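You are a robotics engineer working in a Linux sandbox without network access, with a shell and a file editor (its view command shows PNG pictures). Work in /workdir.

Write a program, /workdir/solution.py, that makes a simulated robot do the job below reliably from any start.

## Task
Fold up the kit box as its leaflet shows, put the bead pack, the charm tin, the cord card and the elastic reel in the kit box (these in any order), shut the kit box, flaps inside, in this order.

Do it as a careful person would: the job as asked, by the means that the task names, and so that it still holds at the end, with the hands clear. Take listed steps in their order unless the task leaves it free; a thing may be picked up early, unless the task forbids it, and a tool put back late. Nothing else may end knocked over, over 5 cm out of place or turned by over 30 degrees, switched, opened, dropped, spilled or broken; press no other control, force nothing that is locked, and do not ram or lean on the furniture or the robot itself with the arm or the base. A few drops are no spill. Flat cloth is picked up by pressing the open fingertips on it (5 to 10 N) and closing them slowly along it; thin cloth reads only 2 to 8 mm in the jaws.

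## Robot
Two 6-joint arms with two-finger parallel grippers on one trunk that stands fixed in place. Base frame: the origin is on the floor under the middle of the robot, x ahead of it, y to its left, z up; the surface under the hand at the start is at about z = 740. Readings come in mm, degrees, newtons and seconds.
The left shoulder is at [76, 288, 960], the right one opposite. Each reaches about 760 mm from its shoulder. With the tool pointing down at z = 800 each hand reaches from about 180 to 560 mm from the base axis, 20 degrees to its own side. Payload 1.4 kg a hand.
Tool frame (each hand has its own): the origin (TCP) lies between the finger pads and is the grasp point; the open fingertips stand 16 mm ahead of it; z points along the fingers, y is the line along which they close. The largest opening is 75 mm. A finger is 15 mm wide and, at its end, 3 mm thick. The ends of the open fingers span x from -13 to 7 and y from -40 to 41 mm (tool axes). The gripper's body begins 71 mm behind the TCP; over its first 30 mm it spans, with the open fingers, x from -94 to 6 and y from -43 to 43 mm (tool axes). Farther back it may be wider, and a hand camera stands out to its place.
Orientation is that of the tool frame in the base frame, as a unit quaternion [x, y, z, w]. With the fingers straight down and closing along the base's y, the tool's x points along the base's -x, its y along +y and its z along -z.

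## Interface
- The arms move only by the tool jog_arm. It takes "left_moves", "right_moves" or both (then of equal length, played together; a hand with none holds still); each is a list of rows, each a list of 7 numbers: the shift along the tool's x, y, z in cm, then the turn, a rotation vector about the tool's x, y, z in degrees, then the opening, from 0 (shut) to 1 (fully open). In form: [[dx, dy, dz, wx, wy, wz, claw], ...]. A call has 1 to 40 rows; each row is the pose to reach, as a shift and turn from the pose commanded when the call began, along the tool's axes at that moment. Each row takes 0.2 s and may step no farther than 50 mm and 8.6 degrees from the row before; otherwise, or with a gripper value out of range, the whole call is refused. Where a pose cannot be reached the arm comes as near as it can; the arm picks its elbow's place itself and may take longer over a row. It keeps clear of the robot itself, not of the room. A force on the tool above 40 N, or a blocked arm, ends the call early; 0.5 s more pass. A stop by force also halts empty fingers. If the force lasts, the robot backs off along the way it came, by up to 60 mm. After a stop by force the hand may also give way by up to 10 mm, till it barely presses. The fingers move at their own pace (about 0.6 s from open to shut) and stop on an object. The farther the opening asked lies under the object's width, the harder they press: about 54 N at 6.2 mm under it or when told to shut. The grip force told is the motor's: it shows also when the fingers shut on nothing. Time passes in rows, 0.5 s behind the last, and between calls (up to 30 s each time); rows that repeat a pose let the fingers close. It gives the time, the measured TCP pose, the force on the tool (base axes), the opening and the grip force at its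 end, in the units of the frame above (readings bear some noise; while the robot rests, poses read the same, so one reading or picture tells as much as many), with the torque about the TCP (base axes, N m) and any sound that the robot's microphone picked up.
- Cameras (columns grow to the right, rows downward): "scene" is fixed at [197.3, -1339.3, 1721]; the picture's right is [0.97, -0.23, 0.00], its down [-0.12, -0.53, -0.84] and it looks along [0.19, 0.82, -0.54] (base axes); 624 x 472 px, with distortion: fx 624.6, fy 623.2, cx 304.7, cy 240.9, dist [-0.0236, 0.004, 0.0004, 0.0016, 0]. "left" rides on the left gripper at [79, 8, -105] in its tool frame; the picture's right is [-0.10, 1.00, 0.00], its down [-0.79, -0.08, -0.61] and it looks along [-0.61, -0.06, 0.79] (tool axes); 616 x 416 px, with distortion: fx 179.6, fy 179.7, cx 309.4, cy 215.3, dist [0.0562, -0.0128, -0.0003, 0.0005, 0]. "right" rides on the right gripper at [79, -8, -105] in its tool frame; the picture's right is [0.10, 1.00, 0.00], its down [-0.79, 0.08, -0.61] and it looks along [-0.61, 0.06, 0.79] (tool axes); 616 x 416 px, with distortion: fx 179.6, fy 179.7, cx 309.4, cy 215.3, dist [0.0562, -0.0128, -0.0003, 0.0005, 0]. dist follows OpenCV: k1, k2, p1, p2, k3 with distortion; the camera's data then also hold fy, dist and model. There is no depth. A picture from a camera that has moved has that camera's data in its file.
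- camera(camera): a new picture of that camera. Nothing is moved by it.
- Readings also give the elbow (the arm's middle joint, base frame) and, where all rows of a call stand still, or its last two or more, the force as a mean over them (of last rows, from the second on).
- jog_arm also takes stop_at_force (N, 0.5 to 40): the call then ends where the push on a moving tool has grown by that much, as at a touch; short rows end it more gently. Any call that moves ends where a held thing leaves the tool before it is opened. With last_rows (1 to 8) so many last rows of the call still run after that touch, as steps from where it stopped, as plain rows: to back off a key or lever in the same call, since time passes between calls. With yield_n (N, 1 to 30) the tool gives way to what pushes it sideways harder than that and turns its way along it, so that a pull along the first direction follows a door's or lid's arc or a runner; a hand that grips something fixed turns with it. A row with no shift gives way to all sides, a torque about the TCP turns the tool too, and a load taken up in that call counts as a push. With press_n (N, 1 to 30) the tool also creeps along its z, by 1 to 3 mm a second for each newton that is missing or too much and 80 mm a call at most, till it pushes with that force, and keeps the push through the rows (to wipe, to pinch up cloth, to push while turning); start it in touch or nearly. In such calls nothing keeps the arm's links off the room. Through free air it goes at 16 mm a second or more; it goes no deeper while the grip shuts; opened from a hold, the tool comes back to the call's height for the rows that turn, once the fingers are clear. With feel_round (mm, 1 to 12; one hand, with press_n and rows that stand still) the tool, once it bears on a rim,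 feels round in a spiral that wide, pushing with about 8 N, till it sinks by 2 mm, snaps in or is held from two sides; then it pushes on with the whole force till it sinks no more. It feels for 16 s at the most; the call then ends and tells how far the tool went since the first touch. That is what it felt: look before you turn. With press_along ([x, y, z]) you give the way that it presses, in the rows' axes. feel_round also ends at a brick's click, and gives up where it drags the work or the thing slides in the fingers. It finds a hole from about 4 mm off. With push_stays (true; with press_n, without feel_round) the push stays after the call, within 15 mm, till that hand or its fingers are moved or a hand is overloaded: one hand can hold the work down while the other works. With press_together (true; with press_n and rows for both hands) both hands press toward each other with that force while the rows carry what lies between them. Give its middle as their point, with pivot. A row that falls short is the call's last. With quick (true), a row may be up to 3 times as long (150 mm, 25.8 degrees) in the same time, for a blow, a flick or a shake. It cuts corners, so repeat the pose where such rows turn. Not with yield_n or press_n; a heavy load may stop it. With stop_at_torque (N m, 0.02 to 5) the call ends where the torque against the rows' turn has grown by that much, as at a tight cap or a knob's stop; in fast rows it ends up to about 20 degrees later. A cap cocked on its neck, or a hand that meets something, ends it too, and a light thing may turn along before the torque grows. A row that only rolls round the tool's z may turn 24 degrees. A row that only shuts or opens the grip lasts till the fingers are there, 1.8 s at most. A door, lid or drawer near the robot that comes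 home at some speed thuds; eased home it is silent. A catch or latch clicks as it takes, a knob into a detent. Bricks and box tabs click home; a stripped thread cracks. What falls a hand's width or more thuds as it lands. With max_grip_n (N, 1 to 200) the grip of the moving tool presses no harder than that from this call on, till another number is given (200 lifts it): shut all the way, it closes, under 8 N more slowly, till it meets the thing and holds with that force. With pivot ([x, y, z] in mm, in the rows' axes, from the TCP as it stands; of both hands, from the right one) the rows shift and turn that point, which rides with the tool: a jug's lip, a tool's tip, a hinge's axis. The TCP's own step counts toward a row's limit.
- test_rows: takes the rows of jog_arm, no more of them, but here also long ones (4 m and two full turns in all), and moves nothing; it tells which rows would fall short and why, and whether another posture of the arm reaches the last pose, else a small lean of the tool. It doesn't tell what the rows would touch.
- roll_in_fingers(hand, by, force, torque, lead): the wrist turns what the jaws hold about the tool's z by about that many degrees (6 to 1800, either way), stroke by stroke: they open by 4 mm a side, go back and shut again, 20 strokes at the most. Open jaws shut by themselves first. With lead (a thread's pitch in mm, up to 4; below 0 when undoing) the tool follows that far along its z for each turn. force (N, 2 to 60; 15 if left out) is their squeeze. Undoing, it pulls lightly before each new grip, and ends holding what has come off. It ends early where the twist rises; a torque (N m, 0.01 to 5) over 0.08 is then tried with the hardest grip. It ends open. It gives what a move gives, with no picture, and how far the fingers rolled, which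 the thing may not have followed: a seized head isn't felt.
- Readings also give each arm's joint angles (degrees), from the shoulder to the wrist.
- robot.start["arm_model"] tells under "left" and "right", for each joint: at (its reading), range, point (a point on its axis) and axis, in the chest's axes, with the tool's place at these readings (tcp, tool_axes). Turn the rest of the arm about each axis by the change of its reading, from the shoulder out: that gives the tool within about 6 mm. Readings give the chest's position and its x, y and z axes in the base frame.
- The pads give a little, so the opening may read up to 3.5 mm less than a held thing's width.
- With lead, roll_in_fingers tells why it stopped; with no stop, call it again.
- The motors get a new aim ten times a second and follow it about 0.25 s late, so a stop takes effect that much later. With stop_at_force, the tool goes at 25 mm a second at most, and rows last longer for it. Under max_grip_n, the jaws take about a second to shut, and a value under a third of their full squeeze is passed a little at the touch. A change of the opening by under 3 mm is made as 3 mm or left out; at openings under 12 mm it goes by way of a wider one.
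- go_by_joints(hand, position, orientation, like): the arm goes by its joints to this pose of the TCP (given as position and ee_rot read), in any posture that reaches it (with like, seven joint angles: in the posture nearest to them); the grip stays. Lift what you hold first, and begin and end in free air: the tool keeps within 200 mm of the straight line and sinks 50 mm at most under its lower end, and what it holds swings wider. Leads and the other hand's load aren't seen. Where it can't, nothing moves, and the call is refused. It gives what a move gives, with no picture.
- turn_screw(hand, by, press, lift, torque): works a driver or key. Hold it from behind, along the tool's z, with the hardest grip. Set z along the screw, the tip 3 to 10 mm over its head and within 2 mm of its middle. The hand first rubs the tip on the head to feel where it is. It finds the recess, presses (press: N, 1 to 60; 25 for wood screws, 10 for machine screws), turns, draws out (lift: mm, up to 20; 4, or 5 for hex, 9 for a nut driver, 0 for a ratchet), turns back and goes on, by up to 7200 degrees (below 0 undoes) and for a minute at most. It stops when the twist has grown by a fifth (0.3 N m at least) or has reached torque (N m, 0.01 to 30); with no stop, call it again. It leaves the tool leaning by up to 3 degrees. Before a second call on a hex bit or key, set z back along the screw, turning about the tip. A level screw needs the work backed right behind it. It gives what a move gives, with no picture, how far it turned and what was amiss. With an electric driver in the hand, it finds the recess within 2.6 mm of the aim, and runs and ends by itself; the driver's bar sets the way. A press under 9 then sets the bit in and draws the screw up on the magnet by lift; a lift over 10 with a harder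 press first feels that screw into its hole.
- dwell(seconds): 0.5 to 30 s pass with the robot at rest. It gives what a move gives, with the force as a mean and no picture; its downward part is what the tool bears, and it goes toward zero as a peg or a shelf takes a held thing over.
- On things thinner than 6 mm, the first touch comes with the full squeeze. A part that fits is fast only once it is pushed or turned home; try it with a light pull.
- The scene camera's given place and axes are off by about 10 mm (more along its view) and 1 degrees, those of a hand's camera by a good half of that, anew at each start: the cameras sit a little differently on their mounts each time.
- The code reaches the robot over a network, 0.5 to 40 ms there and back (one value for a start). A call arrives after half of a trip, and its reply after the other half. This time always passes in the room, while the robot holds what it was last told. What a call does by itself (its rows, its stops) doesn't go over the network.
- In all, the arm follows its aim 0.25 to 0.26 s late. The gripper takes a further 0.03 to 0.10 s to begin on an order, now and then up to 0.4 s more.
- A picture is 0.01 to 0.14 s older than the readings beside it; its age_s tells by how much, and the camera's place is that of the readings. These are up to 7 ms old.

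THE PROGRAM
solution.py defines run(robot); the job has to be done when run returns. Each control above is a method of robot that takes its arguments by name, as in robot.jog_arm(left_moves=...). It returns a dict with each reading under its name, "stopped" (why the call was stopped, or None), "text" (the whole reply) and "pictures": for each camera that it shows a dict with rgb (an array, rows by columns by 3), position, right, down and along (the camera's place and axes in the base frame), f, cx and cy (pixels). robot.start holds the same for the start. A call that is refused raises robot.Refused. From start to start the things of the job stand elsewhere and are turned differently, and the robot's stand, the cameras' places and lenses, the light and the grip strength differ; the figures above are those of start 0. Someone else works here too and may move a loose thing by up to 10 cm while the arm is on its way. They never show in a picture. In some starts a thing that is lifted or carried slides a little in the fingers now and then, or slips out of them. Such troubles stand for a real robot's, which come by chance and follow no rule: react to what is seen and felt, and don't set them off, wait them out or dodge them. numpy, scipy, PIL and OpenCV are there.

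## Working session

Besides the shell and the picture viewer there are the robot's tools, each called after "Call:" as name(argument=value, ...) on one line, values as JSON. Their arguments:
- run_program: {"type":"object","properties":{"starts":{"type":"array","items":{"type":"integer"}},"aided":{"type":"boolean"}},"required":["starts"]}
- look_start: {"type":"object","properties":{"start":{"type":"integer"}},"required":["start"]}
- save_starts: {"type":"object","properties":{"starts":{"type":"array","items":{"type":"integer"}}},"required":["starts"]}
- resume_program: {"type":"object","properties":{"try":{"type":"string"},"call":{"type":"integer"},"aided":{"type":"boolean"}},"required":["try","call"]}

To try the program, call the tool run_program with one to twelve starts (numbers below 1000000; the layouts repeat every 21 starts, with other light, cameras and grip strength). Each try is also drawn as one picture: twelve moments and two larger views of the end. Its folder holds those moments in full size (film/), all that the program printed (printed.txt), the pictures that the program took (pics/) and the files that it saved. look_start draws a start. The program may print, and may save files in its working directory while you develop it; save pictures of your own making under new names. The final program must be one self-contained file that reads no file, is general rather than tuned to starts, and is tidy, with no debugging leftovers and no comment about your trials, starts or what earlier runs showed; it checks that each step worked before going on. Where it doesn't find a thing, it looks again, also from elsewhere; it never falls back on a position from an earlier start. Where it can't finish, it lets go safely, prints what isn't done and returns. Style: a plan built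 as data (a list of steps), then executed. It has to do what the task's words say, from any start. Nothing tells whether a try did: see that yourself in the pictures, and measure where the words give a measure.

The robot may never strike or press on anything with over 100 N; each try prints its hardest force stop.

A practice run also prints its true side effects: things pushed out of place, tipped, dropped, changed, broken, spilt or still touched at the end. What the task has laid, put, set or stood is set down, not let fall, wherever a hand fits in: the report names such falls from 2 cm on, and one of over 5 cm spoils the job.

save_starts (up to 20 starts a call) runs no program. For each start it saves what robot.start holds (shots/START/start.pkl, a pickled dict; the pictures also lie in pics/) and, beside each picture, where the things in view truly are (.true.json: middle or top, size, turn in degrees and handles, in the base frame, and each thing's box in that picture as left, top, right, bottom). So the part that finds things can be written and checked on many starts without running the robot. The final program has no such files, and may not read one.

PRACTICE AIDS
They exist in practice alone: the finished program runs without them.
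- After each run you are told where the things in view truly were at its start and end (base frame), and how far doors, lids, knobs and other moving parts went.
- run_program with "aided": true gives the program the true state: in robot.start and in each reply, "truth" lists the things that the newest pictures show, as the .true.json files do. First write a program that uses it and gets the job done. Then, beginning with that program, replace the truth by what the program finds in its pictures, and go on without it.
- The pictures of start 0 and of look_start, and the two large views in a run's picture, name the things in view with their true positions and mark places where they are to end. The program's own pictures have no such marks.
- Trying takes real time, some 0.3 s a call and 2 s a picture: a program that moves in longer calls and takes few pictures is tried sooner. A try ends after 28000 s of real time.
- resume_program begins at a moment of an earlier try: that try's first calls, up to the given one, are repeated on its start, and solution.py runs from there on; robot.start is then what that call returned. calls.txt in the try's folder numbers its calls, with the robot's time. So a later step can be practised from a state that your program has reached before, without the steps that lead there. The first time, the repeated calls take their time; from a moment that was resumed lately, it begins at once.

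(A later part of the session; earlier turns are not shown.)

```bash
cd /workdir && wc -l src/*.py && cat src/*.py > /tmp/real.py && cp /tmp/real.py solution.py
```

```text
   234 src/a_geometry.py
   128 src/b_card.py
   384 src/c_vision.py
   252 src/d_motion.py
   125 src/e_scene.py
   161 src/f_planner.py
   132 src/g_strokes.py
   260 src/h_job.py
   675 src/i_steps.py
  2351 total
```

```bash
cd /workdir && cat src/e_scene.py
```

```text
# ---------------------------------------------------------------- the table and the goods

LEAFLET_HEIGHT = 320.0


@dataclass
class Thing:
    """A flat block, or a disc if it is as long as it is wide."""
    length: float
    width: float
    height: float
    coloured: float         # the length of the part that has its colour
    colour: object = None   # tells its pixels by their tint
    slot: tuple = None      # its place in the box
    lowest: float = 3.0     # the colour shows from this height up; shiny sides mirror what is round them

    @property
    def round(self):
        return self.length == self.width

    def distance(self, points, place, length):
        """How far points lie outside its outline."""
        local = (points[..., :2] - place[:2]) @ turn(Z, place[2])[:2, :2]
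        if self.round:
            return norm(local) - self.width / 2
        beyond = abs(local) - (length / 2, self.width / 2)
        return norm(np.maximum(beyond, 0)) + np.minimum(beyond.max(-1), 0)

    def match(self, votes, points, yaws):
        """The place at which its outline best parts high votes within from low ones without, and how well."""
        cell = points[1, 0, 0] - points[0, 0, 0]
        count = int((np.hypot(self.length, self.width) / 2 + 10) / cell)
        across, scores = cell * np.arange(-count, count + 1), []
        for yaw in yaws:
            beyond = self.distance(grid(across, across), (0, 0, yaw), self.coloured).reshape(len(across), -1)
            inside = np.clip(0.5 - beyond / cell, 0, 1)
            around = (1 - inside) * (beyond < 9)
            stencil = (inside / inside.sum() - around / around.sum()) / 2
            scores.append(cv2.filter2D(votes, -1, stencil, borderType=cv2.BORDER_CONSTANT))
        score = np.max(scores)
        k, i, j = np.median(np.argwhere(np.array(scores) >= score - 0.004), 0).round().astype(int)
        return np.array([*points[i, j, :2], yaws[k]]), score


BOARD = Thing(290, 100, 6, 290)
GOODS = {
    "bead pack": Thing(58, 30, 17, 56, lambda r, b: (r > 0.08) & (b > 0.03) & (abs(b - r + 0.01) < 0.1), (-41, -23)),
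    "cord card": Thing(62, 32, 17, 46, lambda r, b: (r > 0.24) & (b < -0.07) & (r + b > 0.1), (43, -23)),
    "charm tin": Thing(43, 43, 17, 43, lambda r, b: (r < b + 0.02) & (abs(r + b + 0.02) < 0.15), (-41, 25), 17),
    "elastic reel": Thing(46, 46, 16, 46, lambda r, b: (b > 0.28) & (b > r + 0.1), (43, 25)),
}


def patch(low, high, cell, height=0.0):
    """A grid of points at a height over the table."""
    xs, ys = (np.arange(a, b, cell) for a, b in zip(low, high))
    return grid(xs, ys, [TABLE + height]).reshape(len(xs), len(ys), 3)


def from_above(tracker, pictures, masks, points, heights=(0.0,)):
    """Votes from -1 to 1 on whether masks show over points at all these heights; 0 where nothing is seen."""
    total, count = 0.0, 1e-9
    for picture, mask in zip(pictures, masks):
        camera, layer = tracker.camera(picture), np.where(tracker.own_gripper(picture), np.nan, 2.0 * mask - 1)
        values = np.min([picture.sample(layer, picture.project(camera, points + z * Z), np.nan, 1) for z in heights], 0)
        weights = np.isfinite(values) * (200 / norm(points - camera[:3, 3])) ** 3
        total, count = total + weights * np.nan_to_num(values), count + weights
    return total / count * (count > 0.02)


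def find_good(tracker, pictures, good, low, high, foot):
    """The place (x, y, yaw) of a good that stands at a height within a rectangle, or None."""
    masks, yaws = [], np.arange(0, 180, 15.0)
    for picture in pictures:
        coloured = opened(good.colour(picture.red, picture.blue) & ~tracker.own_gripper(picture), 3)
        gleaming = (picture.blue > 0.06) & (picture.rgb[..., 1] > 140) & grown(opened(coloured, 7), 41)
        masks.append(~opened(~(coloured | gleaming), 15))
    for cell in (2.0, 1.0):
        points = patch(low, high, cell, foot)
        votes = from_above(tracker, pictures, masks, points, (good.lowest, good.height))
        place, score = good.match(votes, points, [0.0] if good.round else yaws)
        low, high, yaws = place[:2] - 50, place[:2] + 50, place[2] + np.arange(-14, 15, 2.0)
    return place if score > 0.42 else None


class Table:
    """The mat, and how far points stay from what lies on it and stands round it."""

    def __init__(self, tracker, pictures):
        points = patch((100, -600), (1000, 800), 4.0)
        local = apply(inverse(tracker.box()), points)
        blank = grown(np.any([panel.covers(local) for panel in PANELS.values()], 0), 7)
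        votes = from_above(tracker, pictures, [p.mat for p in pictures], points)
        mat = opened(votes > 0, 3)
        parts = ndimage.label(mat | blank)[0]
        mat &= parts == parts[blank].max()
        xs, ys = points[mat.sum(1) > 20, 0, 0], points[0, mat.sum(0) > 12, 1]
        self.low, self.high = np.array([xs[0], ys[0]]), np.array([xs[-1], ys[-1]])
        inside = ((points[..., :2] > self.low) & (points[..., :2] < self.high)).all(-1)
        self.board = BOARD.match(np.where(inside & ~blank, -votes, -1.0), points, np.arange(0, 180, 3.0))[0]
        self.goods = {}

    def foot(self, place):
        """How high over the table a good stands at a place."""
        return BOARD.height * (BOARD.distance(place, self.board, BOARD.length) < 0)

    def from_edge(self, points):
        """How far points lie within the table's near and right edges."""
        return (points[..., :2] - self.low).min(-1) + 15

    def room(self, points, but=None):
        """The distance of points from the leaflet and the tools behind the mat, and from the goods.

        The board counts too, unless a good is left out in order to take it.
        """
        solids = [((self.high + (-30, 70) - points[..., :2]).min(-1), LEAFLET_HEIGHT)]
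        solids += [(GOODS[name].distance(points, place, GOODS[name].length), self.foot(place) + GOODS[name].height)
                   for name, place in self.goods.items() if name != but]
        if not but:
            solids.append((BOARD.distance(points, self.board, BOARD.length), BOARD.height))
        aside = np.array([solid[0] for solid in solids])
        above = np.array([points[..., 2] - TABLE - solid[1] for solid in solids])
        return np.where((aside > 0) & (above > 0), np.hypot(aside, above), np.maximum(aside, above)).min(0)
```

```bash
cd /workdir && sed -n 1,140p src/c_vision.py; ls runs/105_start341/pics | tail -60 | head -80
```

```text
# ---------------------------------------------------------------- pictures

MAT_TINT = np.array([-0.33, -0.17])     # how magenta and how warm the mat is
WHITE = (-0.07, 0.07)                   # how red and how blue white things are


def read_tool(reply, hand):
    return pose(Rotation.from_quat(reply[f"{hand}_ee_rot"]).as_matrix(), reply[f"{hand}_position"])


def read_camera(data):
    axes = np.column_stack([data["right"], data["down"], data["along"]])
    return pose(Rotation.from_matrix(axes).as_matrix(), data["position"])


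def disc(size):
    return cv2.getStructuringElement(cv2.MORPH_ELLIPSE, (size, size))


def opened(mask, size):
    return cv2.morphologyEx(mask.astype("u1"), cv2.MORPH_OPEN, disc(size)) > 0


def grown(mask, size):
    return cv2.dilate(mask.astype("u1"), disc(size)) > 0


def tint(rgb):
    """How magenta rather than green, and how warm rather than blue the pixels are."""
    red, green, blue = np.log(cv2.GaussianBlur(rgb, (0, 0), 0.8) + 4.0).transpose(2, 0, 1)
    return red + blue - 2 * green, red - blue


def balanced(rgb):
    """A picture as it would be in white light, to judge by the mat; sun and shade are evened out."""
    magenta, warm = tint(rgb)
    mat = ((magenta < -0.22) & (abs(warm + 0.15) < 0.35) & (rgb[..., 1] > 60)).astype("f4")
    if mat.mean() < 0.02:
        return rgb
    magenta, overall = (np.median(layer[mat > 0]) for layer in (magenta, warm))
    near, warm = (cv2.blur(cv2.blur(layer, (61, 61)), (61, 61)) for layer in (mat, mat * warm))
    more_magenta, warmer = MAT_TINT[0] - magenta, MAT_TINT[1] - (warm + 0.02 * overall) / (near + 0.02)
    return rgb * np.exp(np.dstack([more_magenta + warmer, 0 * warmer, more_magenta - warmer]) / 2).astype("f4")


class Picture:
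    """A hand camera's picture, sorted by colour."""

    def __init__(self, hand, lens, q, gap):
        self.hand, self.lens, self.q, self.gap = hand, lens, q, gap
        raw = cv2.GaussianBlur(np.asarray(lens["rgb"], "f4"), (0, 0), 0.6)
        self.rgb = rgb = balanced(raw)
        self.magenta = rgb[..., 0] + rgb[..., 2] - 2 * rgb[..., 1]
        magenta, warm = tint(rgb)
        red, blue = (magenta + warm) / 2, (magenta - warm) / 2
        overexposed = raw[..., 1:].min(-1) > 238
        self.red, self.blue = np.where(overexposed, WHITE[0], red), np.where(overexposed, WHITE[1], blue)
        dark = rgb.max(-1) < 0.33 * np.percentile(rgb[..., 1], 80)
        bleached = (raw[..., 0] > 238) & (tint(raw)[0] > np.interp(raw[..., 1], [200, 245], [0.08, -0.015]))
        self.pink = (red > 0.1) & (magenta > 0.15) & (blue > -0.07) & (warm > -0.08) & ~dark | bleached
        self.mat = (magenta < -0.19) & (abs(warm + 0.15) < 0.3) & ~dark
        self.grey = ~self.pink & ~self.mat & (warm < 0.16) | dark
        core = opened(self.grey, 11)
        self.hidden = grown(core | opened(self.grey, 5) & grown(core, 25), 5)
        self.glare = rgb.min(-1) > 205

    def contrast(self):
        """From 0 on plain surfaces to 1 at sharp edges and on the corrugation of cut card."""
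        level = np.log(cv2.GaussianBlur(self.rgb, (0, 0), 0.5) + 10).mean(-1)
        detail = level - cv2.GaussianBlur(level, (0, 0), 1.5)
        return np.minimum(np.sqrt(cv2.GaussianBlur(detail ** 2, (0, 0), 1.2)) / 0.08, 1.0)

    def project(self, camera, points):
        """Pixels of points seen from a camera pose; NaN outside the lens's field."""
        local = (points - camera[:3, 3]) @ camera[:3, :3]
        depth = np.where(local[..., 2] > 5, local[..., 2], np.nan)
        x, y = local[..., 0] / depth, local[..., 1] / depth
        r2 = x * x + y * y
        k1, k2, p1, p2, k3 = self.lens["dist"]
        scale = np.where(r2 < 4.2, 1 + r2 * (k1 + r2 * (k2 + r2 * k3)), np.nan)
        u = x * scale + 2 * p1 * x * y + p2 * (r2 + 2 * x * x)
        v = y * scale + p1 * (r2 + 2 * y * y) + 2 * p2 * x * y
        return np.stack([self.lens["f"] * u + self.lens["cx"], self.lens["fy"] * v + self.lens["cy"]], -1)

    def slopes(self, camera, points):
        """Pixels of points, and how they change per mm along x, y and z."""
        pixels = self.project(camera, points)
        return pixels, 10 * (self.project(camera, points[:, None] + 0.1 * np.eye(3)) - pixels[:, None])

    @staticmethod
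    def sample(layer, pixels, outside=0.0, order=0):
        where = np.nan_to_num(pixels, nan=-9.0)
        return ndimage.map_coordinates(layer, [where[..., 1], where[..., 0]], order=order, cval=outside)

    def card_edges(self, pixels, normals, radius):
        """How far along each normal the pink card ends, within a radius; NaN where it does not."""
        offsets = np.arange(-radius - 3, radius + 3.01, 0.5)
        line = pixels[:, None] + normals[:, None] * offsets[:, None]
        level = self.sample(self.magenta, line, np.nan, order=1)
        pink, hidden = self.sample(self.pink, line), self.sample(self.hidden, line, 1)
        drop = np.nan_to_num(level[:, 5:-7] - level[:, 7:-5])
        inside, beyond = level[:, 2:-10], np.minimum(level[:, 8:-4], level[:, 10:-2])
        valid = pink[:, 1:-11] & ~hidden[:, 6:-6] & ~hidden[:, 10:-2] & (beyond < 0.5 * inside)
        valid &= (drop >= np.roll(drop, 1, 1)) & (drop >= np.roll(drop, -1, 1)) & (drop > 5)
        valid[:, [0, -1]] = False
        offsets = offsets[6:-6]
        best = np.where(valid, np.minimum(drop, 14) * np.exp(-(offsets / radius) ** 2), 0).argmax(1)
        row, best = np.arange(len(best)), np.clip(best, 1, len(offsets) - 2)
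        before, peak, after = (drop[row, best + k] for k in (-1, 0, 1))
        fine = np.clip(0.5 * (before - after) / (before - 2 * peak + after - 1e-6), -1, 1)
        return np.where(valid[row, best], offsets[best] + 0.5 * fine, np.nan)

    def fingertip(self, near, way):
        """The pixel of a dark fingertip that points along `way`, on a lighter ground, or None."""
        frame = np.array([[-way[1], way[0]], way])
        offsets = grid(np.arange(-26, 26, 0.5), np.arange(-30, 26, 0.5)).reshape(104, 112, 2)
        patch = self.sample(self.rgb[..., :2].max(-1), near + offsets @ frame, order=1)
        dark, light = np.percentile(patch[30:74, :16], 20), np.percentile(patch[:, -30:], 15)
        parts = ndimage.label(patch < (dark + light) / 2)[0]
        roots = parts[30:74, 4][parts[30:74, 4] > 0]
        if light < 1.4 * dark or not len(roots):
            return None
        finger = offsets[parts == np.bincount(roots).argmax()]
        end = finger[:, 1].max()
        point = finger[finger[:, 1] > end - 2]
        if end > 22 or np.ptp(point[:, 0]) > 7:
            return None
        return near + np.array([point[:, 0].mean(), end]) @ frame


# ---------------------------------------------------------------- where things are

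class Tracker:
    """A Kalman filter over the arms' errors, the box's place and its creases' angles.

    An arm truly stands at its readings plus fixed joint offsets plus offsets that
    drift with its posture, on a shifted shoulder; its camera sits off its mount.
    """
    OFFSET = {"left": slice(0, 6), "right": slice(21, 27)}
    DRIFT = {"left": slice(6, 12), "right": slice(27, 33)}
503_left.json
503_left.png
504_right.json
504_right.png
506_left.json
506_left.png
507_right.json
507_right.png
510_left.json
510_left.png
511_right.json
511_right.png
513_left.json
513_left.png
514_right.json
514_right.png
517_right.json
517_right.png
523_left.json
523_left.png
524_right.json
524_right.png
526_left.json
526_left.png
527_right.json
527_right.png
529_left.json
529_left.png
530_right.json
530_right.png
533_left.json
533_left.png
534_right.json
534_right.png
537_right.json
537_right.png
544_left.json
544_left.png
545_right.json
545_right.png
547_left.json
547_left.png
548_right.json
548_right.png
550_left.json
550_left.png
551_right.json
551_right.png
555_right.json
555_right.png
561_left.json
561_left.png
562_right.json
562_right.png
564_left.json
564_left.png
565_right.json
565_right.png
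568_right.json
568_right.png
```

```bash
cd /workdir && cat src/h_job.py
```

```text
# ---------------------------------------------------------------- what the steps share

SURVEY = [      # for each hand: where its tip is, and its attitude
    {"left": ((380, 230, 900), (90, 10, 0, 1)), "right": ((360, -170, 900), (-90, 10, 0, -1))},
    {"left": ((470, 190, 850), (90, 35, 15, 1)), "right": ((440, -40, 860), (-90, 35, 15, -1))},
    {"left": ((400, 200, 860), (170, 15, 10, -1)), "right": ((430, -120, 850), (-170, 15, 10, 1))},
    {"left": ((430, 170, 860), (50, 10, 20, 1)), "right": ((400, -130, 880), (-50, 25, 15, -1))},
]


class Job:
    """The robot, what it knows of the scene, and the skills that several steps use."""

    def __init__(self, robot):
        self.tracker = Tracker(robot.start)
        self.arms = Arms(robot, self.tracker)
        self.table = self.planner = None

    # -- looking

    def survey(self):
        """Look round from several poses: find the box, the arms' errors, the mat and the goods."""
        arms, tracker = self.arms, self.tracker
        pictures = [arms.picture(hand) for hand in HANDS]
        for views in SURVEY:
            pictures += self.view(views)
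        for picture in pictures:
            tracker.use_fingertips(picture)
        tracker.expect_place((450, 100, 0))
        if not self.search(pictures, 192, 180):
            raise Failed("the blank is not to be seen")
        self.table = Table(tracker, pictures)
        self.planner = Planner(tracker, self.table)
        for name in GOODS:
            self.spot(name, pictures)

    def view(self, views):
        """Pictures from poses in the base frame; fingers that are empty open."""
        self.arms.rise(*HANDS, height=self.headroom())
        lift = shift(z=max(0.0, self.headroom() - 110))
        self.arms.travel({hand: inverse(self.arms.frame) @ lift @ reach(point, attitude(*way))
                          for hand, (point, way) in views.items()},
                         gap={hand: OPENING for hand in views if not self.arms.laden(hand)})
        return [self.arms.picture(hand) for hand in views]

    def take_in(self, pictures, place, mm, unknown=(), roughly=False):
        """Fit the box, believed near a place, to pictures; unless most of them fit, nothing is kept."""
        tracker, fits = self.tracker, []
        before = tracker.x.copy(), tracker.P.copy()
        tracker.expect_place(place, mm, mm / 2)
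        for picture in pictures:
            tracker.move_on(picture)
            begin = next(tracker.candidates([picture], 48, 16)) if roughly else None
            fits.append(tracker.update(picture, unknown, begin))
        if np.mean(fits) < (0.7 if len(fits) > 2 else 0.5):
            tracker.x, tracker.P = before
            return False
        self.arms.frame = on_table(tracker.place)
        return True

    def search(self, pictures, mm, degrees, unknown=()):
        places = self.tracker.candidates(pictures[:2], mm, degrees)
        return any(self.take_in(pictures, place, 30, unknown, roughly=True) for place in places)

    def look(self, *hands, mm=4.0, unknown=(), settles=lambda pictures: True):
        """Find the box from where the hands are.  If that does not settle it, look from elsewhere and come back."""
        arms, found = self.arms, False
        poses = {hand: arms.frame @ arms.aim(hand) for hand in HANDS}
        gaps = {hand: arm.gap for hand, arm in arms.arm.items()}
        for views in [None, *SURVEY]:
            pictures = self.view(views) if views else [arms.picture(hand) for hand in hands]
            spread = (128, 48) if views else (32, 16)
            if self.take_in(pictures, self.tracker.place, mm, unknown) or self.search(pictures, *spread, unknown):
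                found = True
                if settles(pictures):
                    break
        if not found:
            raise Failed("the box is not to be seen")
        if views:
            poses = {hand: inverse(arms.frame) @ T for hand, T in poses.items()}
            arms.travel({hand: self.clear_above(T) for hand, T in poses.items()}, gap=gaps)

    def look_again(self, *hands):
        """Make sure that the box has stayed under the hands."""
        place = self.tracker.place
        self.look(*hands)
        if norm((self.tracker.place - place) * (1, 1, 3)) > 30:
            raise Failed("the box is not where it was")

    def measure(self, ranges, mm=4.0):
        """Look how some creases stand, given the angles to try for each, till one choice clearly fits best."""
        trials = grid(*ranges.values())
        scores = np.zeros(len(trials))

        def settles(pictures):
            scores[:] += sum(self.tracker.agreement(picture, ranges, trials) for picture in pictures)
            best = trials[scores.argmax()]
            self.tracker.expect_angles(dict(zip(ranges, best)), 3.0)
            return (scores[abs(trials - best).max(1) > 11] < scores.max() - 1.5).all()

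        self.look(*HANDS, mm=mm, unknown=ranges, settles=settles)
        return self.tracker.angles

    def review(self, ranges):
        """Raise the hands and see how things stand."""
        self.arms.rise(*HANDS, height=self.headroom())
        return self.measure(ranges) if ranges else self.look(*HANDS)

    def spot(self, name, pictures, near=None, higher=0.0, within=60.0):
        """Look for a good in pictures, near a place or all over the mat, and note where it is."""
        table = self.table
        low, high = (table.low, table.high) if near is None else (near[:2] - within, near[:2] + within)
        foot = BOARD.height if near is None else table.foot(near)
        place = find_good(self.tracker, pictures, GOODS[name], low, high, foot + higher)
        if place is not None:
            table.goods[name] = place
        return place is not None

    # -- moving

    def headroom(self):
        return max(card_points(self.tracker.angles)[:, 2].max() + 55, 95.0)

    def clear_above(self, T):
        """A pose, raised till it clears the box."""
        return shift(z=max(self.headroom() - tip_of(T)[2], 0.0)) @ T

    def approach(self, goals, gap=None):
        """Bring hands over poses, with shut fingers unless told, and look at the box from there."""
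        self.arms.rise(*HANDS, height=self.headroom())
        self.arms.travel({hand: self.clear_above(goals[hand]) if hand in goals else None for hand in HANDS},
                         gap={**dict.fromkeys(goals, 0.0), **(gap or {})})
        self.look_again(*goals)

    def hold(self, holder, force):
        """Press the card onto the table."""
        self.arms.go({holder.hand: holder.stroke(10.0)})
        self.arms.go({holder.hand: holder.stroke()}, {holder.hand: -1.5 * Z}, mm=5)
        for share in (0.6, 1.0):
            self.arms.go({holder.hand: holder.stroke()}, {holder.hand: -share * force * Z}, hold=1)

    def grip(self, hand, T, name):
        """Shut the fingers on a panel."""
        self.arms.go({hand: T}, gap={hand: 0.0}, hold=4, max_grip_n=200)
        if not 0.6 < self.arms.gap(hand) < 6:
            raise Failed(f"the {name} is not between the fingers")

    def braced(self, hand, path, push, **options):
        """Take a hand through poses with a push, while the other one, which holds the box, bears half of it."""
        arms, other = self.arms, OTHER[hand]
        counter = np.r_[-0.5 * push[:2], arms.push(other)[2]]
        arms.go({hand: path, other: arms.aim(other)}, push={hand: push, other: counter}, **options)

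    def follow(self, hand, stroke, contact, force, begin, end, gap=None, between=None, step=13.0):
        """Push along a stroke, the harder the more the hand lags; gives how far it got.

        For each stage of the stroke, `contact` tells the point that is pushed and which way, and `force` how hard.
        """
        arms, at, stalls, extra, aside = self.arms, begin, 0, 0.0, 0.0
        for _ in range(30):
            aim = min(at + step, end)
            point, way = contact(aim)
            way = unit(way + contact(at)[1])
            across = unit(np.cross(way, np.cross(contact(at + 30)[1], contact(at - 30)[1])))
            self.braced(hand, stroke(aim), (force(aim) + extra) * way + aside * across,
                        gap=gap and {hand: gap(aim)}, mm=6, gradually=True)
            if between:
                between()
            got = apply(arms.pose(hand) @ inverse(stroke(aim)), point)
            stages = np.arange(at - 20, aim + 25)
            reached = stages[np.argmin([norm(contact(stage)[0] - got) for stage in stages])]
            stalls = stalls + 1 if reached < at + step / 4 and extra >= 6 else 0
            soft = arms.compliance(hand)
            extra = np.clip(extra + 1.1 * (point - got) @ way / (way @ soft @ way) + 0.2, -2, 6)
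            aside = np.clip(aside + 0.45 * (contact(reached)[0] - got) @ across / (across @ soft @ across), -3, 3)
            at = reached
            if at > end - 4 or stalls > 1:
                break
        return at

    def steer(self, goals, times=1, most=(14, 14, 14), ahead=None):
        """Move to poses against whatever resists, by adding to the pushes what is missing and what lies ahead."""
        arms = self.arms
        pushes = {hand: arms.push(hand) + (ahead or {}).get(hand, 0.0) for hand in goals}
        for _ in range(times):
            for hand in goals:
                missing = arms.lag(hand) * (0.3, 0.9, 0.9) / np.diag(arms.compliance(hand))
                pushes[hand] = np.clip(pushes[hand] + missing, np.negative(most), most)
            arms.go(goals, push=pushes, mm=5, hold=1)

    def ease(self, *hands):
        """Take the load off hands where they are."""
        self.arms.go({hand: self.arms.pose(hand) for hand in hands})

    def let_go(self):
        """Open the fingers that may hold something, and raise both hands clear."""
        arms = self.arms
        wider = {hand: np.interp(arms.gap(hand), [0.5, 1, 6, 10], [0, 16, 22, 40]) + arms.gap(hand) for hand in HANDS}
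        arms.go({hand: arms.pose(hand) for hand in HANDS}, gap=wider, hold=3, max_grip_n=200)
        arms.rise(*HANDS, height=self.headroom())
        arms.get_in_step()

    # -- sliding the box to where a step can be done

    def pinch(self, grip):
        """Take a side between the fingers, which sets it upright."""
        arms, hand, side = self.arms, grip.hand, f"{grip.stroke.args[0]} side"
        out = np.clip(25 * cos(self.tracker.angles[side]), 0, 15)
        arms.go({hand: [shift(z=35) @ grip.stroke(out), grip.stroke(out)]}, mm=20)
        self.grip(hand, grip.stroke(), side)
        self.tracker.expect_angles({side: 88})

    def carry(self, grip, path):
        arms, hand = self.arms, grip.hand
        self.approach({hand: grip.stroke()}, gap={hand: 48})
        self.pinch(grip)
        arms.go({hand: list(inverse(arms.frame) @ on_table(path[1:]) @ shift(z=2) @ grip.stroke())}, mm=18, degrees=5)
        arms.frame = on_table(path[-1])
        arms.go({hand: grip.stroke()})
        arms.go({hand: grip.stroke()}, gap={hand: 24}, hold=2)

    def drag(self, team, path, force=7.0):
        arms = self.arms
        self.approach({part.hand: part.stroke() for part in team})
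        arms.go({part.hand: part.stroke(10.0) for part in team})
        arms.go({part.hand: part.stroke() for part in team}, push=dict.fromkeys(HANDS, -force * Z), mm=5)
        frames = inverse(arms.frame) @ on_table(path)
        for k in range(0, len(path) - 1, 2):
            paths = {part.hand: list(frames[k:k + 3] @ part.stroke()) for part in team}
            ways = {hand: tip_of(poses[-1]) - tip_of(poses[0]) for hand, poses in paths.items()}
            pushes = {hand: force * (0.55 * way / max(norm(way), 12) - Z) for hand, way in ways.items()}
            arms.go({hand: poses[1:] for hand, poses in paths.items()}, push=pushes, mm=10, degrees=4)
        arms.go({hand: arms.pose(hand) for hand in HANDS}, push=dict.fromkeys(HANDS, -2 * Z))

    def make_ready(self, steps):
        """Choose the team for the first of these steps, after sliding the box to a better place if need be."""
        planner, tracker = self.planner, self.tracker
        for _ in range(7):
            team, margin = planner.choose(steps[0].teams(self))
            if margin >= ENOUGH:
                return team
            standing = tracker.angles["left side"] > 55
            grips = side_grips() if standing else flat_grips()
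            path = planner.route(grips, (step.teams(self) for step in steps))
            if len(path) < 2:
                break
            grip, path = planner.leg(grips, path)
            if standing:
                self.carry(*grip, path)
            else:
                self.drag(grip, path)
            tracker.expect_place(path[-1])
            self.arms.rise(*HANDS, height=self.headroom())
            self.look(*(part.hand for part in grip), mm=15)
        team, margin = planner.choose(steps[0].teams(self))
        if margin < -2:
            raise Failed("there is no place at which the hands can do it")
        return team
```

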